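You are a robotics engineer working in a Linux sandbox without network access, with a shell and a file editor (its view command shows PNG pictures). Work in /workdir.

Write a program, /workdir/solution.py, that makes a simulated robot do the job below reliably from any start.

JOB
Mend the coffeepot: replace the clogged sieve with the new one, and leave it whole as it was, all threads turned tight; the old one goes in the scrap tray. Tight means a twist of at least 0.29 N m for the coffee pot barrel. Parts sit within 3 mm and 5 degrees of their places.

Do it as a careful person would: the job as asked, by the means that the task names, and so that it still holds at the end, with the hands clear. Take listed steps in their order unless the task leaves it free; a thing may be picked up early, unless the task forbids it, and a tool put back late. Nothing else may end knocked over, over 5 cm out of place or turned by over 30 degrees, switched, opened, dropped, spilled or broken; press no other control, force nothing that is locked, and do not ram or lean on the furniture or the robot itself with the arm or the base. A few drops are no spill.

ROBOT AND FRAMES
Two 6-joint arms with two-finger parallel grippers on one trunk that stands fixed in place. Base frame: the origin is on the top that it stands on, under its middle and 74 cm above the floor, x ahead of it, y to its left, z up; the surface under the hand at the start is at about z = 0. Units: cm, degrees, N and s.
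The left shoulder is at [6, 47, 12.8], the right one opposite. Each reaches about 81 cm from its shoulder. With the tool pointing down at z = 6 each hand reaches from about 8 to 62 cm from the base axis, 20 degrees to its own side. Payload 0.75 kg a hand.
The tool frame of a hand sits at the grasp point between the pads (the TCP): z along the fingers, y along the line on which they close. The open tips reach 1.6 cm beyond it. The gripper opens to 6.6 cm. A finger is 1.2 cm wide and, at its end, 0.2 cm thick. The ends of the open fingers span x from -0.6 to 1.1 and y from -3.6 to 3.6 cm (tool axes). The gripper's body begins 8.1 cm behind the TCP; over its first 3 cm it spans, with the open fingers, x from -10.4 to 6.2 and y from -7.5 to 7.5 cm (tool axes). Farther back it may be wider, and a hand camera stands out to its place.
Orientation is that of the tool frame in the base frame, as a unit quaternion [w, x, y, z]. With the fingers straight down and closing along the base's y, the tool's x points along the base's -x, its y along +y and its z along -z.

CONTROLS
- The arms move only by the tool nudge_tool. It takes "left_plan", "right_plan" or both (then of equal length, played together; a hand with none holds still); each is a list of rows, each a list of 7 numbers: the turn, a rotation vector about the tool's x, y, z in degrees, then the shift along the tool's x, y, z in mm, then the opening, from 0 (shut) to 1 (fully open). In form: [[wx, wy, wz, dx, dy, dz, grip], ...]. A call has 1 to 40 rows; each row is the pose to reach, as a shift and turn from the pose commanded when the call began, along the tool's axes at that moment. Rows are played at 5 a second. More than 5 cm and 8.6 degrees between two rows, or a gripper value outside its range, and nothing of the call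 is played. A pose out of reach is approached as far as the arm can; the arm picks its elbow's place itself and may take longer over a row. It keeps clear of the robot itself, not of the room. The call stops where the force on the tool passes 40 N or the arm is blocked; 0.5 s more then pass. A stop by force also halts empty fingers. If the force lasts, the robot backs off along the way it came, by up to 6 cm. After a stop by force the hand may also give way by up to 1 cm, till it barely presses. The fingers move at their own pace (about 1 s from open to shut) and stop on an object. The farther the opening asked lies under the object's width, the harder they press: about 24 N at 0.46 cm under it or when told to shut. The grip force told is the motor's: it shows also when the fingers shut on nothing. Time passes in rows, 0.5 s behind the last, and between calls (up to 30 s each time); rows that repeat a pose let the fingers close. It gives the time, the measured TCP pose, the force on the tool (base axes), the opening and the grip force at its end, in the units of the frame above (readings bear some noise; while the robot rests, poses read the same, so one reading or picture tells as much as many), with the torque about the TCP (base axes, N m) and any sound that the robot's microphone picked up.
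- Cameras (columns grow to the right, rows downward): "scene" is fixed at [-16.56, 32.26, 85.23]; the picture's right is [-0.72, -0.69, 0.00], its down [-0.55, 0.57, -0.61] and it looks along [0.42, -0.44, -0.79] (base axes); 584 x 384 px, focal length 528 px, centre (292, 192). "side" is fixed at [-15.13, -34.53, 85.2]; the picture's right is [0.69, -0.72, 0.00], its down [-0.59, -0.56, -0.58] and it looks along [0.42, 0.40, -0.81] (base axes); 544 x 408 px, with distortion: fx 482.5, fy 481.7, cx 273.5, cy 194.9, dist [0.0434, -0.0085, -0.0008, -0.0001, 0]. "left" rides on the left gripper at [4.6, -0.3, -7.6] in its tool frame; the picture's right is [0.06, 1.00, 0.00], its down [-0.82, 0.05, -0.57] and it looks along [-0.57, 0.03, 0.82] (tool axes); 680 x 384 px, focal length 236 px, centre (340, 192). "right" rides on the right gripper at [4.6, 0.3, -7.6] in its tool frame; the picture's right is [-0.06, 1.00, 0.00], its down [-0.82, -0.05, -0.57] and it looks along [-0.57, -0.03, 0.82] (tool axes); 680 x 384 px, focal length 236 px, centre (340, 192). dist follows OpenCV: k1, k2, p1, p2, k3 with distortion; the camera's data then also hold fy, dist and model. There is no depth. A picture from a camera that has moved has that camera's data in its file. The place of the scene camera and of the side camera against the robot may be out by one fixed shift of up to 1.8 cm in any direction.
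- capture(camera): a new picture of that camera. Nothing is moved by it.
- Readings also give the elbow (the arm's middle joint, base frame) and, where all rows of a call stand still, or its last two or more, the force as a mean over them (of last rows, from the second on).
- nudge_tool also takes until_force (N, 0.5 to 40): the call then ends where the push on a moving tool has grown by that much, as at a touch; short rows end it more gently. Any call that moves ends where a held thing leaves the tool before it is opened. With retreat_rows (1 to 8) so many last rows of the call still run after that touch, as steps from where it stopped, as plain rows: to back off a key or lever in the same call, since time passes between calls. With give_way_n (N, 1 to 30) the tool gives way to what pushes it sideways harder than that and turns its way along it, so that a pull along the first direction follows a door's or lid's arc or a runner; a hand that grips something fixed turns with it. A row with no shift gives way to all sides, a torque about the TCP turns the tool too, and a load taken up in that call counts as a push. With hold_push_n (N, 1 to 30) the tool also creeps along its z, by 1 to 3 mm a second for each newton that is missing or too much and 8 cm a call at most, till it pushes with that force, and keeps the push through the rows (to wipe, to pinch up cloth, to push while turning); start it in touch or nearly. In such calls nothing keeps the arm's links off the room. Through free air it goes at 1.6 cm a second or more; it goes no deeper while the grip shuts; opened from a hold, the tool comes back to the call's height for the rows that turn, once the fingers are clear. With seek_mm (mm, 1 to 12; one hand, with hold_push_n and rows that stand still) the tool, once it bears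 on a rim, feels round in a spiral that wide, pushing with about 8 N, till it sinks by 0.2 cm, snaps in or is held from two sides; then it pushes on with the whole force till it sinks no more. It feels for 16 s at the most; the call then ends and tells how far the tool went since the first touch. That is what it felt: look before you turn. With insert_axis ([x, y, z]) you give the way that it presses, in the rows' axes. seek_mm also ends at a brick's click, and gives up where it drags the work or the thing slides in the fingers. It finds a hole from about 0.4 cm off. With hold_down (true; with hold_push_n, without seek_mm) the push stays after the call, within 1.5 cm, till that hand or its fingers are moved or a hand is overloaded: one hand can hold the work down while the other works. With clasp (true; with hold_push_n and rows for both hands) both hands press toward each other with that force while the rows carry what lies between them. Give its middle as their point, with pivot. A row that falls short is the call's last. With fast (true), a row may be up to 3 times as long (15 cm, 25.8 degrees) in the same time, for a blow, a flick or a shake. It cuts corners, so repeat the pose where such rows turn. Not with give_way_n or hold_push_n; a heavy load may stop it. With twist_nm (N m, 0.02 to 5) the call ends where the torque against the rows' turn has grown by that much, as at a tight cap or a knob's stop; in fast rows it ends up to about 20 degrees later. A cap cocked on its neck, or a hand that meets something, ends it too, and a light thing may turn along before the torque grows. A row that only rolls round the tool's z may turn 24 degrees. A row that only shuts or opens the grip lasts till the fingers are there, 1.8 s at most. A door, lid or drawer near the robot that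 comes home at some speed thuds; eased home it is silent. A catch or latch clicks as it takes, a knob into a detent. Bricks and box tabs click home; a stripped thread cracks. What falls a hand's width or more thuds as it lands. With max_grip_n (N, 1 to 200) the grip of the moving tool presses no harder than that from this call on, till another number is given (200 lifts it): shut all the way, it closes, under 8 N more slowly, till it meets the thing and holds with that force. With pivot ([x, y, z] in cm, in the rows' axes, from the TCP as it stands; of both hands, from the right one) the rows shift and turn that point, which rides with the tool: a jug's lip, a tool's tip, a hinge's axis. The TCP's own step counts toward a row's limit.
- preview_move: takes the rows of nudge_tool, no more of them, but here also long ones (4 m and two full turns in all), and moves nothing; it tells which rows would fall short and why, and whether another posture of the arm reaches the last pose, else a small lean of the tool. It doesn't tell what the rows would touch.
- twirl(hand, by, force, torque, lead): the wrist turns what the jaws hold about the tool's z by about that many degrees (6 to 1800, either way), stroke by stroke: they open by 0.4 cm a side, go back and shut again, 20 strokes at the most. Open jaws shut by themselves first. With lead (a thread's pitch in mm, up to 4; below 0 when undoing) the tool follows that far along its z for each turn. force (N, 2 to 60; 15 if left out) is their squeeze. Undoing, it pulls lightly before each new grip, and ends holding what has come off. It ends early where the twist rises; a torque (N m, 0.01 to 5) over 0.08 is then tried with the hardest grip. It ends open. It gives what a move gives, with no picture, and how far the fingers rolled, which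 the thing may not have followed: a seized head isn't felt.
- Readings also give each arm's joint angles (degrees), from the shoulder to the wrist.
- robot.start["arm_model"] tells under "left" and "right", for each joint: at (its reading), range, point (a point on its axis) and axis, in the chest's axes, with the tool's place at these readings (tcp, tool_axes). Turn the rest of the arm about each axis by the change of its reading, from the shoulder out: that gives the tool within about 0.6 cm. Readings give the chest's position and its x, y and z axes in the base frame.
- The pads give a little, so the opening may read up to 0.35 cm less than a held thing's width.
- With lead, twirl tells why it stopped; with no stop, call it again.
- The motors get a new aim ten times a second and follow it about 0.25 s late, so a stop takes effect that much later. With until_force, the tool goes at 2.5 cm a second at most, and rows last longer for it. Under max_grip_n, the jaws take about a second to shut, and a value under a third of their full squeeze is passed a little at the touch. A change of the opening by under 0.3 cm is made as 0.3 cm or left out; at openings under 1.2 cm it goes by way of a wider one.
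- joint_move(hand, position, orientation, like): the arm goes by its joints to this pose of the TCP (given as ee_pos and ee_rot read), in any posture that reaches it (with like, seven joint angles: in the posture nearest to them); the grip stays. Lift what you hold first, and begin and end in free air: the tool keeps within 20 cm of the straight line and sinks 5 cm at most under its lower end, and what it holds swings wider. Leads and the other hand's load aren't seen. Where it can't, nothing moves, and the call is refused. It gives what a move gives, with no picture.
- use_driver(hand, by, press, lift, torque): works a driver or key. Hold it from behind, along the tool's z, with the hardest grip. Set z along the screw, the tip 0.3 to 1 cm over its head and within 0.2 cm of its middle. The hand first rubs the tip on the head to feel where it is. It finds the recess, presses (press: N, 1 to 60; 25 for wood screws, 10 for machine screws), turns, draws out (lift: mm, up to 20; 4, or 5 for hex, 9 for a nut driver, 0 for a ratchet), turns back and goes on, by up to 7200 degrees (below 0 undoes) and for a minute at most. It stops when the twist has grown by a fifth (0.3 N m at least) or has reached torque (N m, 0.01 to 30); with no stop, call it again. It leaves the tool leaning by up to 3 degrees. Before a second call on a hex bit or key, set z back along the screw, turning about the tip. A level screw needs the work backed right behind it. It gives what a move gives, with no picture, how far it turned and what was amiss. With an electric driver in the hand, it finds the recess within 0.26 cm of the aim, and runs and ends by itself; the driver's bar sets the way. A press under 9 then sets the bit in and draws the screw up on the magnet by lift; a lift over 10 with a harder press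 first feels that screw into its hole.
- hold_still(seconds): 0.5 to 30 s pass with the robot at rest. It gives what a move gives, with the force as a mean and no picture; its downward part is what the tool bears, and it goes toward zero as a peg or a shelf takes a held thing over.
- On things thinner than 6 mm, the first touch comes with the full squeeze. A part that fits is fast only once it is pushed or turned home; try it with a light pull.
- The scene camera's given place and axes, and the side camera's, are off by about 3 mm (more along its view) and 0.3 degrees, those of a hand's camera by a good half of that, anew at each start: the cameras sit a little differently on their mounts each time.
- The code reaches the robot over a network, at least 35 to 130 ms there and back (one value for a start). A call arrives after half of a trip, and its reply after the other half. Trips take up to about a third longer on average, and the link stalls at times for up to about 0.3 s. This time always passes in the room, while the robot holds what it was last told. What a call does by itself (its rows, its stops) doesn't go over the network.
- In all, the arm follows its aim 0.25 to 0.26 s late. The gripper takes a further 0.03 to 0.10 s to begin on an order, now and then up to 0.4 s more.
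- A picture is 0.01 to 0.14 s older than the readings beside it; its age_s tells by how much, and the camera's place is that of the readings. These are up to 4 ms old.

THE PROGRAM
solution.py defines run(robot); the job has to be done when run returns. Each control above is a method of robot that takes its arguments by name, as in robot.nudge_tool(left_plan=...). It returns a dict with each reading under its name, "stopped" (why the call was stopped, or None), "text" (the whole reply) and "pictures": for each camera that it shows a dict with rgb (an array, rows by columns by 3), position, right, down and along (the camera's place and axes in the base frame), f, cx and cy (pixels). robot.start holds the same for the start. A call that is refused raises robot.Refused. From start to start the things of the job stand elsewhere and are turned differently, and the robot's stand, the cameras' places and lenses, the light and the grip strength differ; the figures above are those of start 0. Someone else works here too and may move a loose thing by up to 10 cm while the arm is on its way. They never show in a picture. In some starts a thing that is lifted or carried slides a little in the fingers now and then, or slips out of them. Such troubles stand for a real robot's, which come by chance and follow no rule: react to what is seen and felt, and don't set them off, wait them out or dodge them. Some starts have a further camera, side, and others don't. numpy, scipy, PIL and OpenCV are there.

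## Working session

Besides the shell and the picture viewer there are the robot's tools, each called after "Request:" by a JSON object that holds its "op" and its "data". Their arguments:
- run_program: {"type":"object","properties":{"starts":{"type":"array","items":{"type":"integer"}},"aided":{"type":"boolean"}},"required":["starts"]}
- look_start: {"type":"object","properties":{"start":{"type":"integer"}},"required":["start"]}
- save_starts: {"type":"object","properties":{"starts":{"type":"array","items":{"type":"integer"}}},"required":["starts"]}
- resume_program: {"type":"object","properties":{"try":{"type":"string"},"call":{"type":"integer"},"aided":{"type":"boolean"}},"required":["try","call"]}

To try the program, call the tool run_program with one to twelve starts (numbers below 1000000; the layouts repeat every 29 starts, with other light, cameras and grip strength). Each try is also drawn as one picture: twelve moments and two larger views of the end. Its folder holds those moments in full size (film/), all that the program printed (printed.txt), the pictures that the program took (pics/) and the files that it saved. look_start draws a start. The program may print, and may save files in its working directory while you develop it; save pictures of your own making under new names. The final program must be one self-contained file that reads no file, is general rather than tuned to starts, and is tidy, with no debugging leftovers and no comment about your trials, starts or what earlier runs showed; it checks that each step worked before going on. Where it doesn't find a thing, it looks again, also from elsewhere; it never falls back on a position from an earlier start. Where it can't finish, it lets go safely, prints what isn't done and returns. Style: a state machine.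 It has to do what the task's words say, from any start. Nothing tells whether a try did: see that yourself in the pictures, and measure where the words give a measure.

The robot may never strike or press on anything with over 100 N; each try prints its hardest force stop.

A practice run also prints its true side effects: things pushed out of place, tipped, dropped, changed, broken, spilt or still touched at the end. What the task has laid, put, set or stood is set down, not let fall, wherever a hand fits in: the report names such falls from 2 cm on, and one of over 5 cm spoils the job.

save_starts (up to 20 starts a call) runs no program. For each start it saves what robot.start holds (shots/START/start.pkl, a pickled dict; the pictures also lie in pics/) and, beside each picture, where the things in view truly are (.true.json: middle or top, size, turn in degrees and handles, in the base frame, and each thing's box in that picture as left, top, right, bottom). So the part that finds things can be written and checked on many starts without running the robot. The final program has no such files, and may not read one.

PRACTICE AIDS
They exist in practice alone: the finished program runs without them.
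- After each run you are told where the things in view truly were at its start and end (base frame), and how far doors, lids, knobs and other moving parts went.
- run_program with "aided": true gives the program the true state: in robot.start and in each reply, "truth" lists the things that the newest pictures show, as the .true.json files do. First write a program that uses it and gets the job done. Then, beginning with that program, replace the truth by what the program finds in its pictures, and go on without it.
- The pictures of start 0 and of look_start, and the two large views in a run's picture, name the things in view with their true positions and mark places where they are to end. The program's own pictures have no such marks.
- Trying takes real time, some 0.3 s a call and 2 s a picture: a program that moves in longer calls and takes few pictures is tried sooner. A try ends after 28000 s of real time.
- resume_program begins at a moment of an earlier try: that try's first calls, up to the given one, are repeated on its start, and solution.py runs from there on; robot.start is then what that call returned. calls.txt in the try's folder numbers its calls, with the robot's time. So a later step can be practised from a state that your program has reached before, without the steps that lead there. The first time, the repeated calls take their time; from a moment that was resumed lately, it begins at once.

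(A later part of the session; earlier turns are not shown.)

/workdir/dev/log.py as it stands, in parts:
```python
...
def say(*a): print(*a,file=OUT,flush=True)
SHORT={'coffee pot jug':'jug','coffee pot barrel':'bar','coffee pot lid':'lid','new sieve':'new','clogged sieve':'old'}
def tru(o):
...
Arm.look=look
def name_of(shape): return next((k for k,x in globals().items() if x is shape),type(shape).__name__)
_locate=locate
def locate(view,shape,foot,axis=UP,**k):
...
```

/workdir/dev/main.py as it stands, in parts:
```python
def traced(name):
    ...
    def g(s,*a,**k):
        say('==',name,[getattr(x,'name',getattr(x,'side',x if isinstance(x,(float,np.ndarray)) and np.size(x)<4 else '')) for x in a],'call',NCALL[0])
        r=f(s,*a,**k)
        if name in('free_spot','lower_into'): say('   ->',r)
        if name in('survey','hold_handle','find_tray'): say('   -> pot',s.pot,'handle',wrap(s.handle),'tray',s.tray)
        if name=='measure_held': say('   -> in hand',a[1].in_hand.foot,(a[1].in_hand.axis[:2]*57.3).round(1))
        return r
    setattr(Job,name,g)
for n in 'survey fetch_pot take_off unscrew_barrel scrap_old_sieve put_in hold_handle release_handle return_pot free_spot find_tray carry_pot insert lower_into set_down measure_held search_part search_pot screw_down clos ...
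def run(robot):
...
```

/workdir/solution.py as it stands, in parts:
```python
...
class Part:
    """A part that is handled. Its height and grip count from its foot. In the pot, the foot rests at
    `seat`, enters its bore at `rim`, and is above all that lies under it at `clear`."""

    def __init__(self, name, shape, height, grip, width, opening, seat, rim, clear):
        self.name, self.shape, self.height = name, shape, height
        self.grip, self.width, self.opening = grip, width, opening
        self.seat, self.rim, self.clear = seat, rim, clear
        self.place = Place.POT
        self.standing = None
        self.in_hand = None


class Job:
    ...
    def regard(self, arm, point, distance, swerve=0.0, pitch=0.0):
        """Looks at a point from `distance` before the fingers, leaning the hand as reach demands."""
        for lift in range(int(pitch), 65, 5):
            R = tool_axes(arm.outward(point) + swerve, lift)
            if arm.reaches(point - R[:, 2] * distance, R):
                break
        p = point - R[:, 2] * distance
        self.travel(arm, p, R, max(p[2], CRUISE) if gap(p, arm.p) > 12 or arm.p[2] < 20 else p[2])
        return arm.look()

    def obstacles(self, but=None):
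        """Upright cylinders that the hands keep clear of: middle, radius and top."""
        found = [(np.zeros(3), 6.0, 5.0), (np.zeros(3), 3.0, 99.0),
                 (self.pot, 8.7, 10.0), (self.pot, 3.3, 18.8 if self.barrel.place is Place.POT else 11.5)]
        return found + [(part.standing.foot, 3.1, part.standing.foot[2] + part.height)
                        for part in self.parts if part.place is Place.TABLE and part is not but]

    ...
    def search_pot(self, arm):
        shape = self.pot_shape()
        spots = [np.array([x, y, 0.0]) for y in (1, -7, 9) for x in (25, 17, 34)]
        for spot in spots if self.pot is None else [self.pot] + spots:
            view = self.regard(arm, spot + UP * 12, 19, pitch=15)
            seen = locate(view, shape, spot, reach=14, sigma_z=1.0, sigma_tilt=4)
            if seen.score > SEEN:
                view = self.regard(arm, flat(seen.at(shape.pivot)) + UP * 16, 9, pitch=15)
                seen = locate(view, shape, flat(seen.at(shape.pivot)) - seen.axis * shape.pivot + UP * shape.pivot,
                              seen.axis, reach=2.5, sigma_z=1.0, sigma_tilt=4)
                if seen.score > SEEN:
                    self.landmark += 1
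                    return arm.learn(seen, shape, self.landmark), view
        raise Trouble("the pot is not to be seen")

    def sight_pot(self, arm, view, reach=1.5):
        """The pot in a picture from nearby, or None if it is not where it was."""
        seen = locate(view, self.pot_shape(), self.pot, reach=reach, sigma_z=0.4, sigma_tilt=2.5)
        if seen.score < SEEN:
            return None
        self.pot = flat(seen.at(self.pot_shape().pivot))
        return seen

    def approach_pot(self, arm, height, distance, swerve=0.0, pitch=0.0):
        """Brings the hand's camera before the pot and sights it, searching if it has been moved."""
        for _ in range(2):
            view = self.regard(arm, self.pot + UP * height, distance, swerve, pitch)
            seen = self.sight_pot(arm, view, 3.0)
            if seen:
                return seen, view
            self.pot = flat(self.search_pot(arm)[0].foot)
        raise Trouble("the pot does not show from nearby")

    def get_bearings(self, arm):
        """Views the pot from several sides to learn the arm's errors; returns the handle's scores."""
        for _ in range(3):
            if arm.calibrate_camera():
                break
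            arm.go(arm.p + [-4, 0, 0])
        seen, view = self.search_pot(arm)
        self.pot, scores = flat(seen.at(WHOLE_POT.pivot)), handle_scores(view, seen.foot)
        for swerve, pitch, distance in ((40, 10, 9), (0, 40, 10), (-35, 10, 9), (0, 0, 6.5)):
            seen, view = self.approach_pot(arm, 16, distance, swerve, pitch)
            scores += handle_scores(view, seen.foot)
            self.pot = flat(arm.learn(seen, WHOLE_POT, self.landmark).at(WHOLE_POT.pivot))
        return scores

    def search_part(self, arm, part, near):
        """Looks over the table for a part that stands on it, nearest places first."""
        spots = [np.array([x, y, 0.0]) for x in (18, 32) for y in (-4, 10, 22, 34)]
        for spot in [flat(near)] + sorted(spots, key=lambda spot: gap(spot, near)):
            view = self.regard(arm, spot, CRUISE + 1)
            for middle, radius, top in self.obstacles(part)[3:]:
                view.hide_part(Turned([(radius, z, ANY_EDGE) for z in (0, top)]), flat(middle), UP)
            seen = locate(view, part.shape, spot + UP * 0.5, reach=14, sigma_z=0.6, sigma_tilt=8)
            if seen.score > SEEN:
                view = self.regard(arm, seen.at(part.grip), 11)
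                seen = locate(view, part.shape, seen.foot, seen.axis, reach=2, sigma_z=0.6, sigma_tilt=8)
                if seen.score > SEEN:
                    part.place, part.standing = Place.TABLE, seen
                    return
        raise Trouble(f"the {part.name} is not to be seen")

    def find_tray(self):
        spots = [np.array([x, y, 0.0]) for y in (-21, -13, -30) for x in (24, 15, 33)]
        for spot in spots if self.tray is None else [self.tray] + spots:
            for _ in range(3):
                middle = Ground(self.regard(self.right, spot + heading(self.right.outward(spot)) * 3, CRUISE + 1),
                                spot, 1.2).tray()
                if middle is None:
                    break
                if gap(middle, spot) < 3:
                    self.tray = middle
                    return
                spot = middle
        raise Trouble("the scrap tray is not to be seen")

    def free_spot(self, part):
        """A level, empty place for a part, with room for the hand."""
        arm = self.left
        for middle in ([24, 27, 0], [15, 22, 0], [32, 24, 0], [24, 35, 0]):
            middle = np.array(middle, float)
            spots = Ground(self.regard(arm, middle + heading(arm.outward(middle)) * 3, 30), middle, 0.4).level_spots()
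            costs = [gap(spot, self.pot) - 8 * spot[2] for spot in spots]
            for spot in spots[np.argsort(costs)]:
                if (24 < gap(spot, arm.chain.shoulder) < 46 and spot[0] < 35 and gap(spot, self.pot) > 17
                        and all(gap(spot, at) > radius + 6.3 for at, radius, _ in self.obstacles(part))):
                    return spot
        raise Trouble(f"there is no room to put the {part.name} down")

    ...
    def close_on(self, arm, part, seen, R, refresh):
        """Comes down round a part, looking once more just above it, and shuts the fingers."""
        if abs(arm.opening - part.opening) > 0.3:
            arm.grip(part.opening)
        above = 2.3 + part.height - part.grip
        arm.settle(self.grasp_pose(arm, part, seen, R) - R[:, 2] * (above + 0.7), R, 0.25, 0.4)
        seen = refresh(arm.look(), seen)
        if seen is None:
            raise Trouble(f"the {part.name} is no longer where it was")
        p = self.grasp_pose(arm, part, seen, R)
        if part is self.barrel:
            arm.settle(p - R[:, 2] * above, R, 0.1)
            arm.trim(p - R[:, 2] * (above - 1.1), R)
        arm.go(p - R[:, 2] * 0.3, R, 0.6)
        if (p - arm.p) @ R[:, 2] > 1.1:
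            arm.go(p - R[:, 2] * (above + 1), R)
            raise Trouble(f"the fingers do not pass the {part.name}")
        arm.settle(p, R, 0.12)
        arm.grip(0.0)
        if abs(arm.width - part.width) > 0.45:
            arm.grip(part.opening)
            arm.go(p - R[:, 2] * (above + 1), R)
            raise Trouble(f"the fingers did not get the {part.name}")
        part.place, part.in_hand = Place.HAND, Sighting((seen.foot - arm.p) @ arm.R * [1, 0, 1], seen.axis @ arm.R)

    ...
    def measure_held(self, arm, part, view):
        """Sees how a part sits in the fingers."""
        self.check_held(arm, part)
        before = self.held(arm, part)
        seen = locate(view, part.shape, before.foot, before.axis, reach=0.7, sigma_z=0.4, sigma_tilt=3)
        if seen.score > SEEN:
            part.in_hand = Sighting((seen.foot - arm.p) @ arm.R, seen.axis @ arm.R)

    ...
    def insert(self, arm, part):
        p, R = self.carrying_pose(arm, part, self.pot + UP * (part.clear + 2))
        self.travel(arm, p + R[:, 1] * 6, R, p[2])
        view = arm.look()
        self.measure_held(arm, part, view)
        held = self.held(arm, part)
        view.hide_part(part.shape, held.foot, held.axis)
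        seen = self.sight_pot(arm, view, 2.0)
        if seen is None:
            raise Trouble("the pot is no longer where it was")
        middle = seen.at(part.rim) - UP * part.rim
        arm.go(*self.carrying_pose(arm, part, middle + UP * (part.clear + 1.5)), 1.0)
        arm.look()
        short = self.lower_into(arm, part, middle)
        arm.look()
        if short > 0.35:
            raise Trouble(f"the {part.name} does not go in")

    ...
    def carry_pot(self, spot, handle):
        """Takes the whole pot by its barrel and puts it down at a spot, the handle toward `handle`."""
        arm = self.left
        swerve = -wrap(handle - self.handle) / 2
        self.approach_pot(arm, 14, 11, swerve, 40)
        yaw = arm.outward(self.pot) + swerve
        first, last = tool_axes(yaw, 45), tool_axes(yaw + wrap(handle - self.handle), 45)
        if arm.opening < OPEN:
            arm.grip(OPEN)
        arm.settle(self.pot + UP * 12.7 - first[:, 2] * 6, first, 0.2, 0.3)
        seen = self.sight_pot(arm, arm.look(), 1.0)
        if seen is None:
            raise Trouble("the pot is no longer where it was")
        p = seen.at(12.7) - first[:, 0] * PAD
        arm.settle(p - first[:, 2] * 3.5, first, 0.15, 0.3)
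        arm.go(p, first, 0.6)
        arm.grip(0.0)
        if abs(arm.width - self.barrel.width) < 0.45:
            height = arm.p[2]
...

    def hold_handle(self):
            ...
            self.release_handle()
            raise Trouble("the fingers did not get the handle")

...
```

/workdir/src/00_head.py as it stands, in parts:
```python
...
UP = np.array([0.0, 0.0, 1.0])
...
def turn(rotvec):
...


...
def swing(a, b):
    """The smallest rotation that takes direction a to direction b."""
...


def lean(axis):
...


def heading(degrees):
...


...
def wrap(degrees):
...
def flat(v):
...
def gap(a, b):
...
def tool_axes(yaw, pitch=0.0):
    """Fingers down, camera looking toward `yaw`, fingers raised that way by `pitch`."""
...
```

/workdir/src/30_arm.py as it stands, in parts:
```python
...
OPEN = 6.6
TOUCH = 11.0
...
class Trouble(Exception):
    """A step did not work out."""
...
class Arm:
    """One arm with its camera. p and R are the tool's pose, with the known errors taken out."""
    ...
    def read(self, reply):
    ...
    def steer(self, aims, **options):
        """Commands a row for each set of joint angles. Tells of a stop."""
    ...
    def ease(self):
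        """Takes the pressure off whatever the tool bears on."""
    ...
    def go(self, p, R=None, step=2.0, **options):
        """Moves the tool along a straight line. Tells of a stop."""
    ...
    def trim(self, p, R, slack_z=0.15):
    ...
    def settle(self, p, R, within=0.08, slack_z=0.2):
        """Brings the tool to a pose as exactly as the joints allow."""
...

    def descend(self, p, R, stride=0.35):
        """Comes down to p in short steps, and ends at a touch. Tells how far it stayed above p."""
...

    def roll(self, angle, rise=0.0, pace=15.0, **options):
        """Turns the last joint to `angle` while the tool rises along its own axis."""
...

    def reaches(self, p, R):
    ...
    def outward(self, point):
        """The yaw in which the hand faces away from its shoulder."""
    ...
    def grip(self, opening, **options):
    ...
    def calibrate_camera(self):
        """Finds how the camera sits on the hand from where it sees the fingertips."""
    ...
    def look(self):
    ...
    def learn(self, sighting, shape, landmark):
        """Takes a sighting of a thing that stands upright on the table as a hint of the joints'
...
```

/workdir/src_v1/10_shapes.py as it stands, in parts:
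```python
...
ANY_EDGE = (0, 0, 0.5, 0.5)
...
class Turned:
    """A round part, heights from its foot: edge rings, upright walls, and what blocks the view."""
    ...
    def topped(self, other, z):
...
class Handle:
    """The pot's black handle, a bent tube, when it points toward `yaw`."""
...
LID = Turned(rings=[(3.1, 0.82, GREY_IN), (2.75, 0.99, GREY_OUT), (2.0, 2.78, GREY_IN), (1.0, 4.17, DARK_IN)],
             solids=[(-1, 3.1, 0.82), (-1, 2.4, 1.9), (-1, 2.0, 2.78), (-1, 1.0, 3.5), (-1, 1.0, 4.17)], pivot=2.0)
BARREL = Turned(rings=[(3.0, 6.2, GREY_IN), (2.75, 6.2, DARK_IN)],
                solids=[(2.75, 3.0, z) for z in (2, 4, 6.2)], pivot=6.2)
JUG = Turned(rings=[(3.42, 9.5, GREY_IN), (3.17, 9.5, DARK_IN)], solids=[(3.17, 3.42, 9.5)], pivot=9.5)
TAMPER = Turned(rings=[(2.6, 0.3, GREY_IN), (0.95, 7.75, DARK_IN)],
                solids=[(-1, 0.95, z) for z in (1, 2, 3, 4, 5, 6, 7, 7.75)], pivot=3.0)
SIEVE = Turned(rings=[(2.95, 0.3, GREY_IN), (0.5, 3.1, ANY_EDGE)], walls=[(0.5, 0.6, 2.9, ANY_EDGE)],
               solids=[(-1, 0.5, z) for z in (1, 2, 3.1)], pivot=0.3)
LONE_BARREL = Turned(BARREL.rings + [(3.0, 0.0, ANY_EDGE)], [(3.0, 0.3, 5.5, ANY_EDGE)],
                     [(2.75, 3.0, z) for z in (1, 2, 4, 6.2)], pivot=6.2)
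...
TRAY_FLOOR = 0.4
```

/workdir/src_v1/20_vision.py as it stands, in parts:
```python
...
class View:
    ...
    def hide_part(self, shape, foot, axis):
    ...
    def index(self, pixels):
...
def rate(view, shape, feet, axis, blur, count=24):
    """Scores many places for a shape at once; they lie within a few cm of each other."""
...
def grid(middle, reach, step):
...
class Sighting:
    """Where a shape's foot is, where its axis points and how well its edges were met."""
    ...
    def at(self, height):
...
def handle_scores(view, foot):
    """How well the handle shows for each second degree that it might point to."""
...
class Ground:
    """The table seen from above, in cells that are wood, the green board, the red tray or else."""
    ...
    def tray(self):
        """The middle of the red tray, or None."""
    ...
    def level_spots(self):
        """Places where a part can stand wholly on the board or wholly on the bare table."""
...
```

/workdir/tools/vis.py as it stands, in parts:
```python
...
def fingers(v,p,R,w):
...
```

```bash
cd /workdir && python3 - <<'E'
s=open('src/30_arm.py').read()
a=s.index("    def descend(self");b=s.index("    def roll(self")
s=s[:a]+'''    def descend(self, p, R, stride=0.35, axis=UP):
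        """Comes down an axis to p in short steps, and ends at a touch. Tells how far it stayed above p."""
        for _ in range(int((self.p - p) @ axis / stride) + 6):
            left = (self.p - p) @ axis
            if left < 0.12 or self.force[2] > TOUCH:
                break
            self.trim(p + axis * max(left - stride, -0.05), R, 0.1)
        return (self.p - p) @ axis

'''+s[b:]
open('src/30_arm.py','w').write(s)
s=open('src/10_shapes.py').read()
s=s.replace("LONE_BARREL = Turned(BARREL.rings + [(3.0, 0.0, ANY_EDGE)]","LONE_BARREL = Turned(BARREL.rings + [(3.0, 0.0, ANY_EDGE), (2.75, 0.0, ANY_EDGE)]")
open('src/10_shapes.py','w').write(s)
E
cat > src/40_job.py <<'E'

# ---------------------------------------------------------------- the job

# Both hands reach the pot from above at this spot, and the right one its handle.
WORK_SPOT = np.array([22.5, 2.0, 0.0])
WORK_HANDLE = -105.0
CRUISE = 23.0
PAD = 0.35
SEEN = 0.3
THREAD = 720.0
PITCH = 0.3
STROKE = 160.0
TIGHT = 0.5
HAND = np.array([[x, y, -8.1] for x in np.linspace(-10.4, 6.2, 7) for y in np.linspace(-7.5, 7.5, 7)]
                + [[x, side * y, z] for side in (-1, 1) for x, y, z in ((0, 3.6, 1.6), (0, 5, -1.5), (0, 7, -4.5))]
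                + [[6, 0, -6.5]])


class Place(Enum):
    POT = auto()
    HAND = auto()
    TABLE = auto()
    UNKNOWN = auto()


class Part:
    """A part that is handled. Its height and grip count from its foot. In the pot, the foot rests at
    `seat`, enters its bore at `rim`, and is above all that lies under it at `clear`."""

    def __init__(self, name, shape, arm, height, grip, width, opening, seat, rim, clear):
        self.name, self.shape, self.arm = name, shape, arm
        self.height, self.grip, self.width, self.opening = height, grip, width, opening
        self.seat, self.rim, self.clear = seat, rim, clear
        self.place = Place.POT
        self.standing = self.in_hand = self.spot = None

    def held(self):
        return Sighting(self.arm.p + self.arm.R @ self.in_hand.foot, self.arm.R @ self.in_hand.axis)

    def upright_at(self, foot):
        """The tool's pose that holds the part upright with its foot at a place."""
        R = tool_axes(self.arm.outward(foot))
        R = swing(R @ self.in_hand.axis, UP) @ R
        return foot - R @ self.in_hand.foot, R

    def check_held(self):
        if self.arm.width < self.width - 0.5:
            self.place = Place.UNKNOWN
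            raise Trouble(f"the {self.name} slipped out of the fingers")


class Job:
    def __init__(self, robot):
        left, right = self.left, self.right = Arm(robot, "left"), Arm(robot, "right")
        left.arms = right.arms = [left, right]
        self.lid = Part("lid", LID, left, 4.6, 4.95, 1.9, 4.4, 14.2, 14.8, 16.5)
        self.tamper = Part("tamper", TAMPER, left, 7.9, 7.6, 1.9, 3.8, 8.6, 14.8, 14.8)
        self.barrel = Part("barrel", LONE_BARREL, left, 6.2, 5.5, 5.9, OPEN, 9.2, 9.5, 11.4)
        self.old = Part("clogged sieve", SIEVE, right, 3.1, 2.9, 1.0, 3.0, 8.3, 9.5, 9.5)
        self.new = Part("new sieve", SIEVE, left, 3.1, 2.9, 1.0, 3.0, 8.3, 9.5, 9.5)
        self.new.place = Place.UNKNOWN
        self.parts = [self.lid, self.tamper, self.barrel, self.old, self.new]
        self.pot = self.handle = self.home = self.tray = None
        self.engaged = THREAD
        self.handle_held = False
        self.landmark = 0

    # -------- moving about

    def travel(self, arm, p, R, height=CRUISE):
        """Up, over and down, once the other hand is out of the way."""
        other = self.right if arm is self.left else self.left
        if other is self.left or not self.handle_held:
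            self.rest(other)
        self.pass_over(arm, p, R, height)

    def pass_over(self, arm, p, R, height):
        if abs(arm.q[5]) > 100:
            arm.go(flat(arm.p) + UP * max(arm.p[2], min(height, arm.p[2] + 5)))
            arm.roll(0.0)
        if gap(p, arm.p) > 3:
            if arm.p[2] < height - 1:
                arm.go(flat(arm.p) + UP * height)
            if p[2] < height - 1:
                arm.go(flat(p) + UP * height, R)
        arm.go(p, R)

    def rest(self, arm):
        spot = np.array([20.0, 27.0 if arm is self.left else -27.0, 26.0])
        if arm is self.right and self.handle_held:
            self.release_handle()
        if np.linalg.norm(arm.p - spot) > 3:
            self.pass_over(arm, spot, tool_axes(arm.outward(spot)), CRUISE)

    def regard(self, arm, point, distance, swerve=0.0, pitch=0.0):
        """Looks at a point from `distance` before the fingers, leaning the hand as reach demands."""
        for lift in range(int(pitch), 65, 5):
            R = tool_axes(arm.outward(point) + swerve, lift)
            if arm.reaches(point - R[:, 2] * distance, R):
                break
        p = point - R[:, 2] * distance
        self.travel(arm, p, R, max(p[2], CRUISE) if gap(p, arm.p) > 12 or arm.p[2] < 20 else p[2])
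        return arm.look()

    def obstacles(self, but=None):
        """Upright cylinders that the hands keep clear of: middle, radius and top."""
        found = [(np.zeros(3), 6.0, 5.0), (np.zeros(3), 3.0, 99.0),
                 (self.pot, 8.7, 10.0), (self.pot, 3.3, 18.8 if self.barrel.place is Place.POT else 11.5)]
        return found + [(part.standing.foot, 3.1, part.standing.foot[2] + part.height)
                        for part in self.parts if part.place is Place.TABLE and part is not but]

    def clearance(self, p, R, but=None):
        points = p + HAND @ R.T
        return min(np.maximum(np.linalg.norm((points - middle)[:, :2], axis=1) - radius, points[:, 2] - top).min()
                   for middle, radius, top in self.obstacles(but))

    # -------- finding things

    def seat_of(self, part):
        return part.seat - (PITCH * np.clip(self.engaged, 0, THREAD) / 360 if part is self.barrel else 0)

    def pot_shape(self):
        if self.barrel.place is not Place.POT:
            return JUG
        shape = JUG.topped(BARREL, self.seat_of(self.barrel))
        return shape.topped(LID, self.lid.seat) if self.lid.place is Place.POT else shape

    def search_pot(self, arm):
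        shape = self.pot_shape()
        spots = [np.array([x, y, 0.0]) for y in (1, -7, 9) for x in (25, 17, 34)]
        for spot in spots if self.pot is None else [self.pot] + spots:
            view = self.regard(arm, spot + UP * 12, 19, pitch=15)
            seen = locate(view, shape, spot, reach=14, sigma_z=1.0, sigma_tilt=4)
            if seen.score > SEEN:
                view = self.regard(arm, flat(seen.at(shape.pivot)) + UP * 16, 9, pitch=15)
                seen = locate(view, shape, flat(seen.at(shape.pivot)) - seen.axis * shape.pivot + UP * shape.pivot,
                              seen.axis, reach=2.5, sigma_z=1.0, sigma_tilt=4)
                if seen.score > SEEN:
                    self.landmark += 1
                    return self.learn_from_pot(arm, seen), view
        raise Trouble("the pot is not to be seen")

    def learn_from_pot(self, arm, seen):
        seen = arm.learn(seen, self.pot_shape(), self.landmark)
        self.pot = flat(seen.at(self.pot_shape().pivot))
        return seen

    def sight_pot(self, view, reach=1.5):
        """The pot in a picture from nearby, or None if it is not where it was."""
        seen = locate(view, self.pot_shape(), self.pot, reach=reach, sigma_z=0.4, sigma_tilt=2.5)
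        if seen.score < SEEN:
            return None
        self.pot = flat(seen.at(self.pot_shape().pivot))
        return seen

    def approach_pot(self, arm, height, distance, swerve=0.0, pitch=0.0):
        """Brings the hand's camera before the pot and sights it, searching if it has been moved."""
        for _ in range(2):
            view = self.regard(arm, self.pot + UP * height, distance, swerve, pitch)
            seen = self.sight_pot(view, 3.0)
            if seen:
                return seen, view
            self.search_pot(arm)
        raise Trouble("the pot does not show from nearby")

    def get_bearings(self, arm):
        """Views the pot from several sides to learn the arm's errors; returns the handle's scores."""
        for _ in range(3):
            if arm.calibrate_camera():
                break
            arm.go(arm.p + [-4, 0, 0])
        seen, view = self.search_pot(arm)
        scores = handle_scores(view, seen.foot)
        for swerve, pitch, distance in ((40, 10, 9), (0, 40, 10), (-35, 10, 9), (0, 0, 6.5)):
            seen, view = self.approach_pot(arm, 16, distance, swerve, pitch)
            scores += handle_scores(view, seen.foot)
            self.learn_from_pot(arm, seen)
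        return scores

    def search_part(self, part, near):
        """Looks over the table for a part that stands on it, nearest places first."""
        spots = [np.array([x, y, 0.0]) for x in (18, 32) for y in (-4, 10, 22, 34)]
        for spot in [flat(near)] + sorted(spots, key=lambda spot: gap(spot, near)):
            view = self.regard(part.arm, spot, CRUISE + 1)
            for middle, radius, top in self.obstacles(part)[3:]:
                view.hide_part(Turned([(radius, z, ANY_EDGE) for z in (0, top)]), flat(middle), UP)
            seen = locate(view, part.shape, spot + UP * 0.5, reach=14, sigma_z=0.6, sigma_tilt=8)
            if seen.score > SEEN:
                view = self.regard(part.arm, seen.at(part.grip), 11)
                seen = locate(view, part.shape, seen.foot, seen.axis, reach=2, sigma_z=0.6, sigma_tilt=8)
                if seen.score > SEEN:
                    part.place, part.standing = Place.TABLE, seen
                    return
        raise Trouble(f"the {part.name} is not to be seen")

    def find_tray(self):
        spots = [np.array([x, y, 0.0]) for y in (-21, -13, -30) for x in (24, 15, 33)]
        for spot in spots if self.tray is None else [self.tray] + spots:
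            for _ in range(3):
                middle = Ground(self.regard(self.right, spot + heading(self.right.outward(spot)) * 3, CRUISE + 1),
                                spot, 1.2).tray()
                if middle is None:
                    break
                if gap(middle, spot) < 3:
                    self.tray = middle
                    return
                spot = middle
        raise Trouble("the scrap tray is not to be seen")

    def free_spot(self, part):
        """A level, empty place for a part, with room for the hand."""
        arm = self.left
        for middle in ([24, 27, 0], [15, 22, 0], [32, 24, 0], [24, 35, 0]):
            middle = np.array(middle, float)
            spots = Ground(self.regard(arm, middle + heading(arm.outward(middle)) * 3, 30), middle, 0.4).level_spots()
            costs = [gap(spot, self.pot) - 8 * spot[2] for spot in spots]
            for spot in spots[np.argsort(costs)]:
                if (24 < gap(spot, arm.chain.shoulder) < 46 and 12 < spot[0] < 35 and gap(spot, self.pot) > 17
                        and all(gap(spot, at) > radius + 6.3 for at, radius, _ in self.obstacles(part))):
                    return spot
        raise Trouble(f"there is no room to put the {part.name} down")

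    # -------- handling parts

    def close_on(self, part, seen, R, refresh):
        """Comes down round a part, looking once more just above it, and shuts the fingers."""
        arm, back = part.arm, -R[:, 2]
        aside = R[:, 0] * (0.0 if part is self.barrel else PAD)
        above = 2.3 + part.height - part.grip
        if abs(arm.opening - part.opening) > 0.3:
            arm.grip(part.opening)
        arm.settle(seen.at(part.grip) - aside + back * (above + 0.7), R, 0.25, 0.4)
        seen = refresh(arm.look(), seen)
        if seen is None:
            raise Trouble(f"the {part.name} is no longer where it was")
        p = seen.at(part.grip) - aside
        if part is self.barrel:
            arm.settle(p + back * above, R, 0.1)
        if arm.descend(p + back * 0.2, R, 0.6 if part is self.barrel else 1.0, back) > 0.5:
            arm.go(p + back * (above + 1), R)
            raise Trouble(f"the fingers do not pass the {part.name}")
        arm.settle(p, R, 0.12)
        arm.ease()
        arm.grip(0.0)
        if abs(arm.width - part.width) > 0.45:
            arm.grip(part.opening)
            arm.go(p + back * (above + 1), R)
            raise Trouble(f"the fingers did not get the {part.name}")
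        part.in_hand = Sighting((seen.foot - arm.p) @ arm.R * [1, 0, 1], seen.axis @ arm.R)

    def grasp_in_pot(self, part):
        def refresh(view, before):
            seen = self.sight_pot(view, 1.0)
            return seen and Sighting(seen.at(seat), UP)

        seat = self.seat_of(part)
        seen, _ = self.approach_pot(part.arm, seat + part.grip, 7)
        self.landmark += 1
        seen = self.learn_from_pot(part.arm, seen)
        self.close_on(part, Sighting(seen.at(seat), UP), tool_axes(part.arm.outward(self.pot)), refresh)

    def grasp_on_table(self, part):
        def refresh(view, before, reach=1.0):
            seen = locate(view, part.shape, before.foot, before.axis, reach=reach, sigma_z=0.4, sigma_tilt=tilt)
            return seen if seen.score > SEEN else None

        arm, tilt = part.arm, 8 if part.shape is SIEVE else 2
        seen = refresh(self.regard(arm, part.standing.at(part.grip), 10), part.standing, 3.0)
        if seen is None:
            self.search_part(part, part.standing.foot)
            seen = part.standing
        axis = seen.axis if lean(seen.axis) > 5 else UP
        choices = [swing(UP, axis) @ tool_axes(arm.outward(seen.foot) + swerve)
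                   for swerve in (0, 30, -30, 60, -60, 90, -90)]
        R = max(choices, key=lambda R: min(2.0, self.clearance(seen.at(part.grip), R, part)))
        arm.go(seen.at(part.grip) + axis * 9, R)
        self.close_on(part, seen, R, refresh)
        part.place = Place.HAND
        arm.go(arm.p + UP * 2, step=0.6)

    def measure_held(self, part, view):
        """Sees how a part sits in the fingers."""
        part.check_held()
        arm, before = part.arm, part.held()
        seen = locate(view, part.shape, before.foot, before.axis, reach=0.7, sigma_z=0.4, sigma_tilt=3)
        if seen.score > SEEN:
            part.in_hand = Sighting((seen.foot - arm.p) @ arm.R, seen.axis @ arm.R)

    def lift_out(self, part):
        arm, part.place = part.arm, Place.HAND
        start, R, rise = arm.p, arm.R, part.clear + 1.8 - part.held().foot[2]
        for share in np.linspace(0, 1, 2 + int(rise / 2.5))[1:] if rise > 0.3 else ():
            arm.go(start + UP * rise * share, R, 0.6)
            part.check_held()

    def let_go(self, part, place):
        arm = part.arm
        arm.ease()
        arm.grip(part.opening)
        part.place = place
        arm.go(arm.p - arm.R[:, 2] * (3.5 + part.height - part.grip), step=0.8)

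    def set_down(self, part):
        arm = part.arm
        p, R = part.upright_at(part.spot)
        self.travel(arm, p + UP * 3, R, max(arm.p[2], 11.5 + part.grip))
        self.measure_held(part, arm.look())
        p, R = part.upright_at(part.spot)
        arm.go(p + UP * 1.0, R, 0.6)
        arm.descend(p - UP * 0.9, R)
        part.check_held()
        part.standing = Sighting(flat(part.held().foot) + UP * part.spot[2], UP)
        self.let_go(part, Place.TABLE)

    def insert(self, part):
        """Sights the pot from beside it, then lowers a held part on its axis down to the seat."""
        arm = part.arm
        p, R = part.upright_at(self.pot + UP * (part.clear + 2))
        self.travel(arm, p + R[:, 1] * 6, R, p[2])
        view = arm.look()
        self.measure_held(part, view)
        view.hide_part(part.shape, part.held().foot, part.held().axis)
        seen = self.sight_pot(view, 2.0)
        if seen is None:
            raise Trouble("the pot is no longer where it was")
        p, R = part.upright_at(seen.at(part.rim) - UP * part.rim)
        arm.go(p + UP * (part.clear + 1.7), R, 1.0)
        arm.settle(p + UP * (part.rim + 0.5), R, 0.06, 0.15)
        arm.look()
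        for height, stride in ((max(part.rim - 0.6, part.seat), 0.35), (part.seat + 1, 1.0), (part.seat - 0.4, 0.35)):
            arm.descend(p + UP * height, R, stride)
            part.check_held()
        arm.look()
        if arm.p[2] - p[2] > part.seat + 0.35:
            raise Trouble(f"the {part.name} does not go in")

    # -------- the pot

    def carry_pot(self, spot, handle):
        """Takes the whole pot by its barrel and puts it down at a spot, the handle toward `handle`."""
        arm = self.left
        swerve = -wrap(handle - self.handle) / 2
        self.approach_pot(arm, 14, 11, swerve, 40)
        yaw = arm.outward(self.pot) + swerve
        first, last = tool_axes(yaw, 45), tool_axes(yaw + wrap(handle - self.handle), 45)
        if arm.opening < OPEN:
            arm.grip(OPEN)
        arm.settle(self.pot + UP * 12.7 - first[:, 2] * 6, first, 0.2, 0.3)
        seen = self.sight_pot(arm.look(), 1.0)
        if seen is None:
            raise Trouble("the pot is no longer where it was")
        p = seen.at(12.7) - first[:, 0] * PAD
        arm.settle(p - first[:, 2] * 3.5, first, 0.15, 0.3)
        arm.go(p, first, 0.6)
        arm.grip(0.0)
        if abs(arm.width - self.barrel.width) < 0.45:
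            height = arm.p[2]
            goal = spot + UP * height + flat(turn([0, 0, wrap(handle - self.handle)]) @ (arm.p - self.pot))
            arm.go(arm.p + UP * 1.5, first, 0.5)
            arm.go(goal + UP * 1.5, last, 0.8)
            arm.go(goal - UP * 0.2, last, 0.3)
            self.pot, self.handle = spot, handle
        arm.grip(OPEN)
        arm.go(arm.p - arm.R[:, 2] * 9, step=1.0)
        self.landmark += 1

    def hold_handle(self):
        arm = self.right
        _, view = self.approach_pot(arm, 9, 16, wrap(self.handle + 180 - arm.outward(self.pot)), 35)
        self.handle = 2.0 * handle_scores(view, self.pot).argmax()
        R = tool_axes(self.handle + 180, 58)
        p = self.pot + heading(self.handle) * 7.1 + UP * 6.3
        arm.go(p - R[:, 2] * 7, R)
        arm.grip(3.6)
        arm.settle(p - R[:, 2] * 4, R, 0.25, 0.3)
        self.handle_held = True
        seen = locate(arm.look(), Handle(self.handle), self.pot, reach=1.2, sigma_z=0.4, sigma_tilt=0.01)
        if seen.score > SEEN:
            arm.settle(p + seen.foot - self.pot, R, 0.12)
            arm.grip(0.0)
        if not 0.8 < arm.width < 1.6:
            self.release_handle()
            raise Trouble("the fingers did not get the handle")

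    def release_handle(self):
        arm, self.handle_held = self.right, False
        arm.grip(3.6)
        arm.go(arm.p - arm.R[:, 2] * 7, step=1.0)
        arm.go(arm.p + UP * 8)
        arm.grip(OPEN)

    def grasp_thread(self):
        """One hand on the handle, one on the barrel. Returns the TCP's place for no turns engaged."""
        if not self.handle_held:
            self.hold_handle()
        self.grasp_in_pot(self.barrel)
        return self.left.p - self.barrel.held().at(self.barrel.grip) + self.barrel.held().at(self.barrel.grip) + UP * (self.barrel.seat - self.seat_of(self.barrel))

    def turn_barrel(self, by, pace, **options):
        """Screws the barrel in by so many degrees, or out. Tells of a stop."""
        arm, before = self.left, self.left.q[5]
        try:
            return arm.roll(before - by, -PITCH * by / 360, pace, **options)
        finally:
            self.engaged += before - arm.q[5]

    def regrip_barrel(self, angle, top):
        arm = self.left
        arm.ease()
        arm.grip(OPEN)
        arm.roll(angle)
        arm.settle(top - UP * (self.barrel.seat - self.seat_of(self.barrel)), swing(arm.R[:, 2], -UP) @ arm.R, 0.15, 0.25)
        arm.grip(0.0)
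        if abs(arm.width - self.barrel.width) > 0.3:
            raise Trouble("the fingers did not get the barrel again")

    def unscrew(self):
        """Turns the barrel out with a light pull, till it rises and the jug stays down."""
        arm, top = self.left, self.grasp_thread()
        for _ in range(6):
            self.turn_barrel(-min(STROKE - arm.q[5], self.engaged + 90), 8)
            if self.engaged < -40:
                before = arm.p
                arm.go(top + UP * 2.3, step=0.5)
                feet = grid(self.pot + UP, [0.6, 0.6, 2.0], [0.06, 0.06, 0.4])
                if feet[rate(arm.look(), JUG, feet, UP, 0.6, 64).argmax()][2] < 1.0:
                    self.engaged = 0.0
                    return
                arm.go(before, step=0.4)
                self.engaged = 100.0
            self.regrip_barrel(-STROKE, top)
        raise Trouble("the barrel does not come off")

    def pull_tight(self):
        """Turns on in small steps. Tells whether the twist came up."""
        arm, twists = self.left, []
        while len(twists) < 14 and arm.q[5] > -172:
            arm.steer([arm.aim - [0, 0, 0, 0, 0, 1.5]] * 4)
            twists.append(arm.twist)
            if arm.twist > TIGHT or len(twists) > 6 and arm.twist < 0.2:
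                break
        return max(twists, default=0.0) > 0.8 * TIGHT

    # -------- the states

    def survey(self):
        self.handle = 2.0 * self.get_bearings(self.right).argmax()
        self.find_tray()
        self.get_bearings(self.left)
        self.home = (self.pot, self.handle)

    def fetch_pot(self):
        if gap(self.pot, WORK_SPOT) > 2.5 or abs(wrap(self.handle - WORK_HANDLE)) > 25:
            self.carry_pot(WORK_SPOT, WORK_HANDLE + np.clip(wrap(self.handle - WORK_HANDLE), -15, 15))
        self.search_part(self.new, np.array([27, 22, 0.0]))

    def take_off(self, part):
        if part.place is Place.POT:
            if part is self.old:
                self.find_tray()
            part.spot = self.tray + UP * TRAY_FLOOR if part is self.old else self.free_spot(part)
            if part is self.barrel:
                self.unscrew()
            else:
                self.grasp_in_pot(part)
            self.lift_out(part)
        if part.place is Place.HAND:
            self.set_down(part)
        part.arm.look()

    def put_in(self, part):
        if part.place is Place.TABLE:
            self.grasp_on_table(part)
        if part.place is Place.HAND:
            self.insert(part)
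            self.let_go(part, Place.POT)
        self.approach_pot(part.arm, part.seat + part.grip, 6)

    def tighten(self):
        arm, top = self.left, self.grasp_thread()
        while self.engaged < THREAD + 400:
            if arm.q[5] < 15 - STROKE:
                self.regrip_barrel(STROKE, top)
            room, brisk = arm.q[5] + STROKE, THREAD - 70 - self.engaged
            by, pace = (min(room, brisk), 8) if brisk > 10 else (min(room, 78), 2)
            if self.turn_barrel(by, pace, twist_nm=0.15) and self.pull_tight():
                break
        else:
            raise Trouble("the barrel does not get tight")
        self.engaged = THREAD
        self.let_go(self.barrel, Place.POT)
        self.rest(self.right)

    def return_pot(self):
        if gap(self.pot, self.home[0]) > 1.5 or abs(wrap(self.handle - self.home[1])) > 12:
            self.carry_pot(*self.home)
        self.approach_pot(self.left, 16, 9)
        self.rest(self.left)

    def work(self):
        self.survey()
        self.fetch_pot()
        for part in (self.lid, self.tamper, self.barrel, self.old):
            self.take_off(part)
        self.put_in(self.new)
        self.put_in(self.barrel)
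        self.tighten()
        self.put_in(self.tamper)
        self.put_in(self.lid)
        self.return_pot()
E
python3 - <<'E'
s=open('/workdir/src/40_job.py').read()
s=s.replace("return self.left.p - self.barrel.held().at(self.barrel.grip) + self.barrel.held().at(self.barrel.grip) + UP * (self.barrel.seat - self.seat_of(self.barrel))","return self.barrel.held().at(self.barrel.grip) + UP * (self.barrel.seat - self.seat_of(self.barrel))")
open('/workdir/src/40_job.py','w').write(s)
s=open('/workdir/dev/main.py').read()
s=s.replace("a[1].in_hand","a[0].in_hand").replace("'survey fetch_pot take_off unscrew_barrel scrap_old_sieve put_in hold_handle release_handle return_pot free_spot find_tray carry_pot insert lower_into set_down measure_held search_part search_pot screw_down close_on'","'survey fetch_pot take_off unscrew tighten pull_tight put_in hold_handle release_handle return_pot free_spot find_tray carry_pot insert set_down measure_held search_part search_pot'").replace("'call',NCALL[0])","'call',NCALL[0],'engaged %.0f'%s.engaged)")
open('/workdir/dev/main.py','w').write(s)
s=open('/workdir/dev/log.py').read()
s=s.replace("def name_of(shape): return next((k for k,x in globals().items() if x is shape),type(shape).__name__)","def name_of(shape): return next((k for k,x in globals().items() if x is shape),{8:'WHOLE_POT',4:'OPEN_POT'}.get(len(getattr(shape,'rings',[])),type(shape).__name__))")
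open('/workdir/dev/log.py','w').write(s)
E
./mk log main
```

```text
(no output)
```

Request:
{"op": "run_program", "data": {"starts": [0], "aided": true}}

```text
start 0: the program ran to its end; ended at 340 s after 245 calls; force stops 0; side effects: pasado jug is still touched; picture: runs/028_start0/film.png
truly, at the start (base frame, cm): coffee pot jug middle [28.5, 4.3, 4.8], turned -59.0 degrees; new sieve middle [32.5, 19.5, 2.1], turned 23.0 degrees; coffee pot lid middle [28.3, 4.5, 16.5], turned -59.0 degrees; coffee pot barrel middle [28.3, 4.5, 11.7], turned -59.0 degrees; pasado scrap top [18.8, -17.8, 0.4], turned -98.0 degrees; coffee pot leaflet middle [50.7, 1.4, 13.3], turned -88.0 degrees; coffee pot board middle [25.3, 28.9, 0.4], turned -107.0 degrees; scrap tray middle [18.8, -17.8, 0.9], turned -98.0 degrees; blue school t-shirt middle [45.0, 47.4, 3.2], its own corners (two of the hem, then the upper outer ends) [[37.1, 46.9, 0.1], [44.3, 47.8, 0.1], [50.0, 37.6, 0.1], [39.5, 55.1, 0.1]], the middle of its top edge [53.4, 45.2, 0.5], 20% lying open
truly, at the end (base frame, cm): coffee pot jug middle [37.7, -27.1, 17.2], turned -156.0 degrees; new sieve middle [32.6, 19.5, 2.1], turned 23.0 degrees; coffee tamper middle [16.4, 17.4, 4.0], turned -89.0 degrees; coffee pot lid middle [24.0, 23.9, 3.1], turned -69.0 degrees; coffee pot barrel middle [30.8, 30.8, 3.9], turned -132.0 degrees; clogged sieve middle [29.6, -1.2, 1.3], turned 105.0 degrees; pasado scrap top [18.8, -17.8, 0.4], turned -98.0 degrees; coffee pot board middle [25.3, 28.9, 0.4], turned -107.0 degrees; scrap tray middle [18.8, -17.8, 0.9], turned -98.0 degrees; coffee pot leaflet middle [50.7, 1.4, 13.3], turned -88.0 degrees; blue school t-shirt middle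 [45.0, 47.4, 3.2], its own corners (two of the hem, then the upper outer ends) [[37.1, 46.9, 0.1], [44.3, 47.8, 0.1], [50.0, 37.6, 0.1], [39.5, 55.1, 0.1]], the middle of its top edge [53.4, 45.2, 0.5], 20% lying open; kitchen scale middle [78.0, -25.0, 16.9], turned 0.0 degrees
truly, parts that move: dial turns from 0 (shut) to 355 (open) degrees: 0 at the start, 0 to 0 on the way, 0 at the end
FAILED Trouble('the scrap tray is not to be seen')
```

```bash
cd /workdir && W=190 ./o 028 '1,/== hold_handle/d;/^Traceback/,$d;/trim<settle/d' 'new lid tam' | head -75
```

```text
145 l go<pass_over 188s [20.26 27.27 26.11] z [ 0.5 -0.5] q7 -3 F [ 4.9 -5.3  4.8] Tz -0.01 w 3.85 0.0   
146 r go<pass_over 190s [22.78 -7.68 21.72] z [ 0.1 32.2] q7 -41 F [-5.1 -9.  -2.5] Tz 0.12 w 6.59 0.2   
148 PIC r jug[22.6,1.5,4.8] y-88 t0 bar[22.6,1.8,11.7] y-88 t0
    fit OPEN_POT [22.84  1.61 -0.58] ax [0.2 0.7] top [22.88  1.78 14.22] sc 0.48 d [ 0.53  0.15 -0.58] 3.0
149 r go<hold_handle 194s [ 23.07 -11.27  10.08] z [ 0.4 48.7] q7 -132 F [0.2 1.7 4.9] Tz -0.13 w 6.59 0.1   
150 r grip<hold_handle 196s [ 23.12 -11.37  10.  ] z [ 0.4 48.8] q7 -132 F [-0.2  1.6  5.2] Tz -0.09 w 3.59 0.0   
151 r go<settle 197s [22.93 -8.75  8.61] z [-0.  48.7] q7 -136 F [-4.6 -8.6  1.8] Tz 0.24 w 3.59 0.1   
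153 PIC r jug[22.6,1.5,4.8] y-88 t0 bar[22.6,1.8,11.7] y-88 t0
    fit Handle [22.97  1.3  -0.99] ax [0. 0.] top [22.97  1.3  -0.99] sc 0.67 d [ 0.09 -0.48 -0.99] 1.2
154 r go<settle 200s [22.84 -5.74  5.52] z [ 0.  48.8] q7 -146 F [-3.8 -6.7  2.9] Tz 0.14 w 3.59 0.1   
156 r grip<hold_handle 202s [22.92 -5.77  5.31] z [ 0.  48.4] q7 -146 F [-5.2 -7.3  3.3] Tz 0.12 w 1.07 24.6   
   -> pot [22.88  1.78  0.  ] handle -90.0 tray [ 18.8 -18.2   0. ]
157 l go<pass_over 206s [22.47  1.56 22.31] z [-0.6  1. ] q7 -2 F [-6.  14.8 -7.8] Tz 0.03 w 3.85 0.0   
158 l go<pass_over 206s [22.93  1.62 20.95] z [-0.2  0.4] q7 -2 F [  5.  -15.9   5.5] Tz -0.02 w 3.85 0.0   
160 PIC l jug[22.6,1.6,4.8] y-88 t0 bar[22.6,1.9,11.7] y-88 t0 old[22.6,1.9,9.9] y-88 t0
    fit OPEN_POT [22.33  1.55 -0.3 ] ax [0.2 0.3] top [22.38  1.64 14.5 ] sc 0.75 d [-0.5  -0.15 -0.3 ] 3.0
    dq [ 0.01 -0.23  0.07  1.26 -0.59  2.12] -> [22.33  1.63 -0.25] [0.2 0.3]
161 l grip<close_on 209s [22.95  1.74 21.03] z [0.1 0.1] q7 -2 F [  6.4 -16.2   5.5] Tz 0.03 w 6.59 0.1   
162 l go<settle 211s [22.26  1.61 17.44] z [ 0.2 -0.1] q7 -2 F [  6.2 -15.5   3.5] Tz 0.0 w 6.59 0.1   
164 PIC l jug[22.6,1.6,4.8] y-88 t0 bar[22.6,1.9,11.7] y-88 t0 old[22.6,1.9,9.9] y-88 t0
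    fit OPEN_POT [22.38  1.72 -0.24] ax [0.  0.1] top [22.39  1.75 14.56] sc 0.66 d [ 0.02  0.05 -0.24] 1.0
167 l trim<descend 215s [22.51  1.74 16.22] z [ 0.2 -0.3] q7 -2 F [  5.4 -11.9   3.4] Tz -0.04 w 6.59 0.0   
168 l trim<descend 216s [22.33  1.73 15.65] z [ 0.1 -0.2] q7 -2 F [  6.6 -13.2   3.3] Tz 0.04 w 6.59 0.1   
169 l trim<descend 217s [22.32  1.76 15.04] z [ 0.2 -0.3] q7 -2 F [  5.6 -12.2   4.5] Tz 0.03 w 6.59 0.1   
170 l trim<descend 218s [22.3   1.68 14.69] z [ 0.4 -0.5] q7 -2 F [  3.7 -10.1   3.3] Tz 0.02 w 6.59 0.0   
171 l trim<descend 219s [22.32  1.79 14.  ] z [ 0.7 -0.4] q7 -2 F [  2.8 -11.4   2.4] Tz 0.02 w 6.59 0.1   
172 l ease<close_on 219s [22.34  1.75 13.99] z [ 0.8 -0.6] q7 -2 F [ 3.9 -9.7  2.3] Tz -0.02 w 6.59 0.1   
173 l grip<close_on 221s [22.39  1.77 13.98] z [ 0.7 -0.6] q7 -2 F [ 3.7 -8.4  1.8] Tz 0.12 w 5.88 24.1   
174 l roll<turn_barrel 226s [22.33  1.86 14.11] z [ 0.8 -0.3] q7 159 F [ 0.9 -1.3 -4.5] Tz -0.05 w 5.88 23.5   
175 l ease<regrip_barrel 227s [22.35  1.82 14.12] z [ 0.7 -0.4] q7 160 F [-1.1  3.6 -5. ] Tz -0.04 w 5.88 24.1   
176 l grip<regrip_barrel 228s [22.35  1.8  14.17] z [ 0.8 -0.5] q7 160 F [-2.   6.7 -3.2] Tz -0.01 w 6.59 0.0   
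177 l roll<regrip_barrel 233s [22.37  1.68 14.25] z [ 1.  -0.9] q7 -159 F [ 2.2 -4.1 -0.1] Tz 0.0 w 6.59 0.1   
180 l grip<regrip_barrel 236s [22.44  1.8  14.26] z [-0.2 -1.1] q7 -160 F [-0.3  0.1  0.7] Tz 0.03 w 5.85 23.5   
181 l roll<turn_barrel 245s [22.52  1.89 14.54] z [-0.2 -1. ] q7 152 F [ 0.1 -1.5 -6.9] Tz -0.11 w 5.85 23.4   
182 l roll<turn_barrel 246s [22.53  1.89 14.53] z [-0.1 -0.9] q7 160 F [ 0.3 -0.7 -8. ] Tz -0.09 w 5.85 24.2   
183 l ease<regrip_barrel 247s [22.54  1.89 14.55] z [-0.1 -0.9] q7 160 F [ 1.8 -7.5  0.7] Tz -0.08 w 5.85 23.9   
184 l grip<regrip_barrel 248s [22.53  1.92 14.66] z [-0.1 -0.8] q7 160 F [-2.5  7.  -4.8] Tz 0.02 w 6.59 0.0   
185 l roll<regrip_barrel 253s [22.58  1.88 14.6 ] z [ 0. -1.] q7 -160 F [ 1.9 -5.8  1.9] Tz 0.03 w 6.59 0.0   
188 l grip<regrip_barrel 257s [22.46  1.71 14.05] z [-0.1  0.7] q7 -159 F [-2.2  7.1  0.2] Tz -0.03 w 5.85 24.0   
189 l roll<turn_barrel 265s [22.34  1.66 14.44] z [-0.1  0.5] q7 160 F [-0.9  0.3 -5.3] Tz -0.02 w 5.85 23.7   
190 l go<unscrew 267s [22.45  1.77 16.19] z [-0.3  1. ] q7 160 F [-1.3  1.3 -6.1] Tz 0.01 w 5.85 23.8   
192 PIC l jug[22.6,1.7,4.8] y-87 t0 bar[22.7,2.1,14.3] y-6 t0 old[22.6,1.9,9.9] y-87 t0
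193 l go<lift_out 270s [22.5   1.71 17.67] z [-0.2  0.7] q7 160 F [-1.3  2.1 -6.6] Tz 0.03 w 5.85 23.9   
194 l go<lift_out 271s [22.52  1.81 18.48] z [-0.3  1.3] q7 160 F [-5.1 13.5 -5.6] Tz -0.02 w 5.85 23.6   
== set_down ['barrel'] call 194 engaged 0
195 l go<pass_over 272s [22.51  1.78 18.47] z [-0.4  1.4] q7 160 F [-5.3 13.8 -5.7] Tz 0.05 w 5.85 23.9   
196 l roll<pass_over 275s [22.57  1.74 18.46] z [-0.4  1.5] q7 -0 F [-3.5  7.  -2.5] Tz 0.04 w 5.85 23.6   
197 l go<pass_over 278s [30.68 30.67 18.67] z [ 0.9 -0.8] q7 -3 F [ 7.7 -5.4  2.5] Tz 0.03 w 5.85 23.6   
198 l go<pass_over 280s [30.91 30.43  9.22] z [ 0.6 -0.1] q7 -1 F [1.6 1.3 4. ] Tz 0.03 w 5.85 24.2   
200 PIC l jug[22.6,1.7,4.8] y-87 t0 bar[31.0,30.6,7.0] y-132 t0
== measure_held ['barrel', ''] call 200 engaged 0
    fit LONE_BARREL [31.01 30.4   3.96] ax [-0.3 -0.1] top [30.98 30.38 10.16] sc 0.40 d [ 0.12 -0.11  0.51] 0.7
   -> in hand [-0.18  0.02  5.11] [-0.2  0. ]
201 l go<set_down 283s [30.62 30.65  6.96] z [0.1 0.2] q7 -2 F [ 0.6 -1.6  4.7] Tz 0.02 w 5.85 23.3   
202 l trim<descend 284s [30.65 30.88  6.65] z [ 0.  -0.2] q7 -2 F [ 0.9 -1.6  4.4] Tz 0.0 w 5.85 23.9   
203 l trim<descend 285s [30.65 30.69  6.29] z [ 0.3 -0.4] q7 -2 F [ 1.9 -0.7  4. ] Tz -0.03 w 5.85 23.6   
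204 l trim<descend 286s [30.59 30.72  6.05] z [ 0.2 -0.4] q7 -2 F [0.6 0.7 9.2] Tz 0.01 w 5.85 23.7   
205 l trim<descend 286s [30.58 30.72  6.02] z [ 0.3 -0.3] q7 -2 F [-7.6  6.2 14.2] Tz 0.02 w 5.85 23.9   
206 l ease<let_go 287s [30.57 30.7   6.03] z [ 0.4 -0.2] q7 -2 F [ 6.  -1.2  2.8] Tz 0.05 w 5.85 23.5   
207 l grip<let_go 288s [30.54 30.66  6.03] z [ 0.3 -0.2] q7 -3 F [ 2.6 -1.5 -0.2] Tz -0.08 w 6.59 0.1   
208 l go<let_go 290s [30.6  30.56 10.59] z [ 0.7 -0.6] q7 -3 F [ 0.2 -0.7 -5.8] Tz 0.01 w 6.59 0.0   
210 PIC l jug[22.6,1.7,4.8] y-87 t0 bar[30.8,30.8,3.9] y-132 t0
== take_off ['clogged sieve'] call 210 engaged 0
== find_tray [] call 210 engaged 0
211 l go<pass_over 294s [30.48 30.48 23.05] z [ 0.8 -0.6] q7 -2 F [ 0.2  0.5 -5.4] Tz 0.0 w 6.59 0.0   
212 l go<pass_over 295s [19.96 27.03 26.09] z [ 0.5 -0.2] q7 -2 F [ 1.8 -1.2 -3.7] Tz -0.04 w 6.59 0.0   
213 r go<pass_over 297s [23.13 -5.75  9.69] z [ 0.4 48.1] q7 -128 F [ 1.4 -1.4 -9.3] Tz 0.13 w 1.04 23.7   
214 r roll<pass_over 299s [23.23 -5.65 10.07] z [ 0.5 48.2] q7 -0 F [ 1.   0.6 -7.6] Tz 0.15 w 1.0 24.0   
215 r go<pass_over 302s [23.13 -5.71 23.67] z [ 0.3 48. ] q7 55 F [ 0.5  1.7 -9.4] Tz -0.22 w 1.04 24.1   
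216 r go<pass_over 307s [ 20.06 -15.29  24.21] z [0.1 0.2] q7 -1 F [ 5.1 11.7  1.3] Tz -0.04 w 1.04 23.7   
218 PIC r jug[21.2,-13.3,17.8] y-123 t69 bar[30.8,30.8,3.9] y-132 t0
219 r go<pass_over 310s [ 25.75 -18.42  24.27] z [-0.   0.5] q7 -2 F [-6.3 -8.4 -9. ] Tz -0.02 w 1.04 23.7   
221 PIC r jug[27.3,-16.5,18.0] y-132 t68 bar[30.8,30.8,3.9] y-132 t0
222 r go<pass_over 313s [ 16.37 -18.09  23.71] z [0.5 0. ] q7 -1 F [ 5.  10.   3.4] Tz 0.05 w 1.04 23.5   
224 PIC r jug[17.4,-16.0,17.3] y-119 t68 bar[30.8,30.8,3.9] y-132 t0
```

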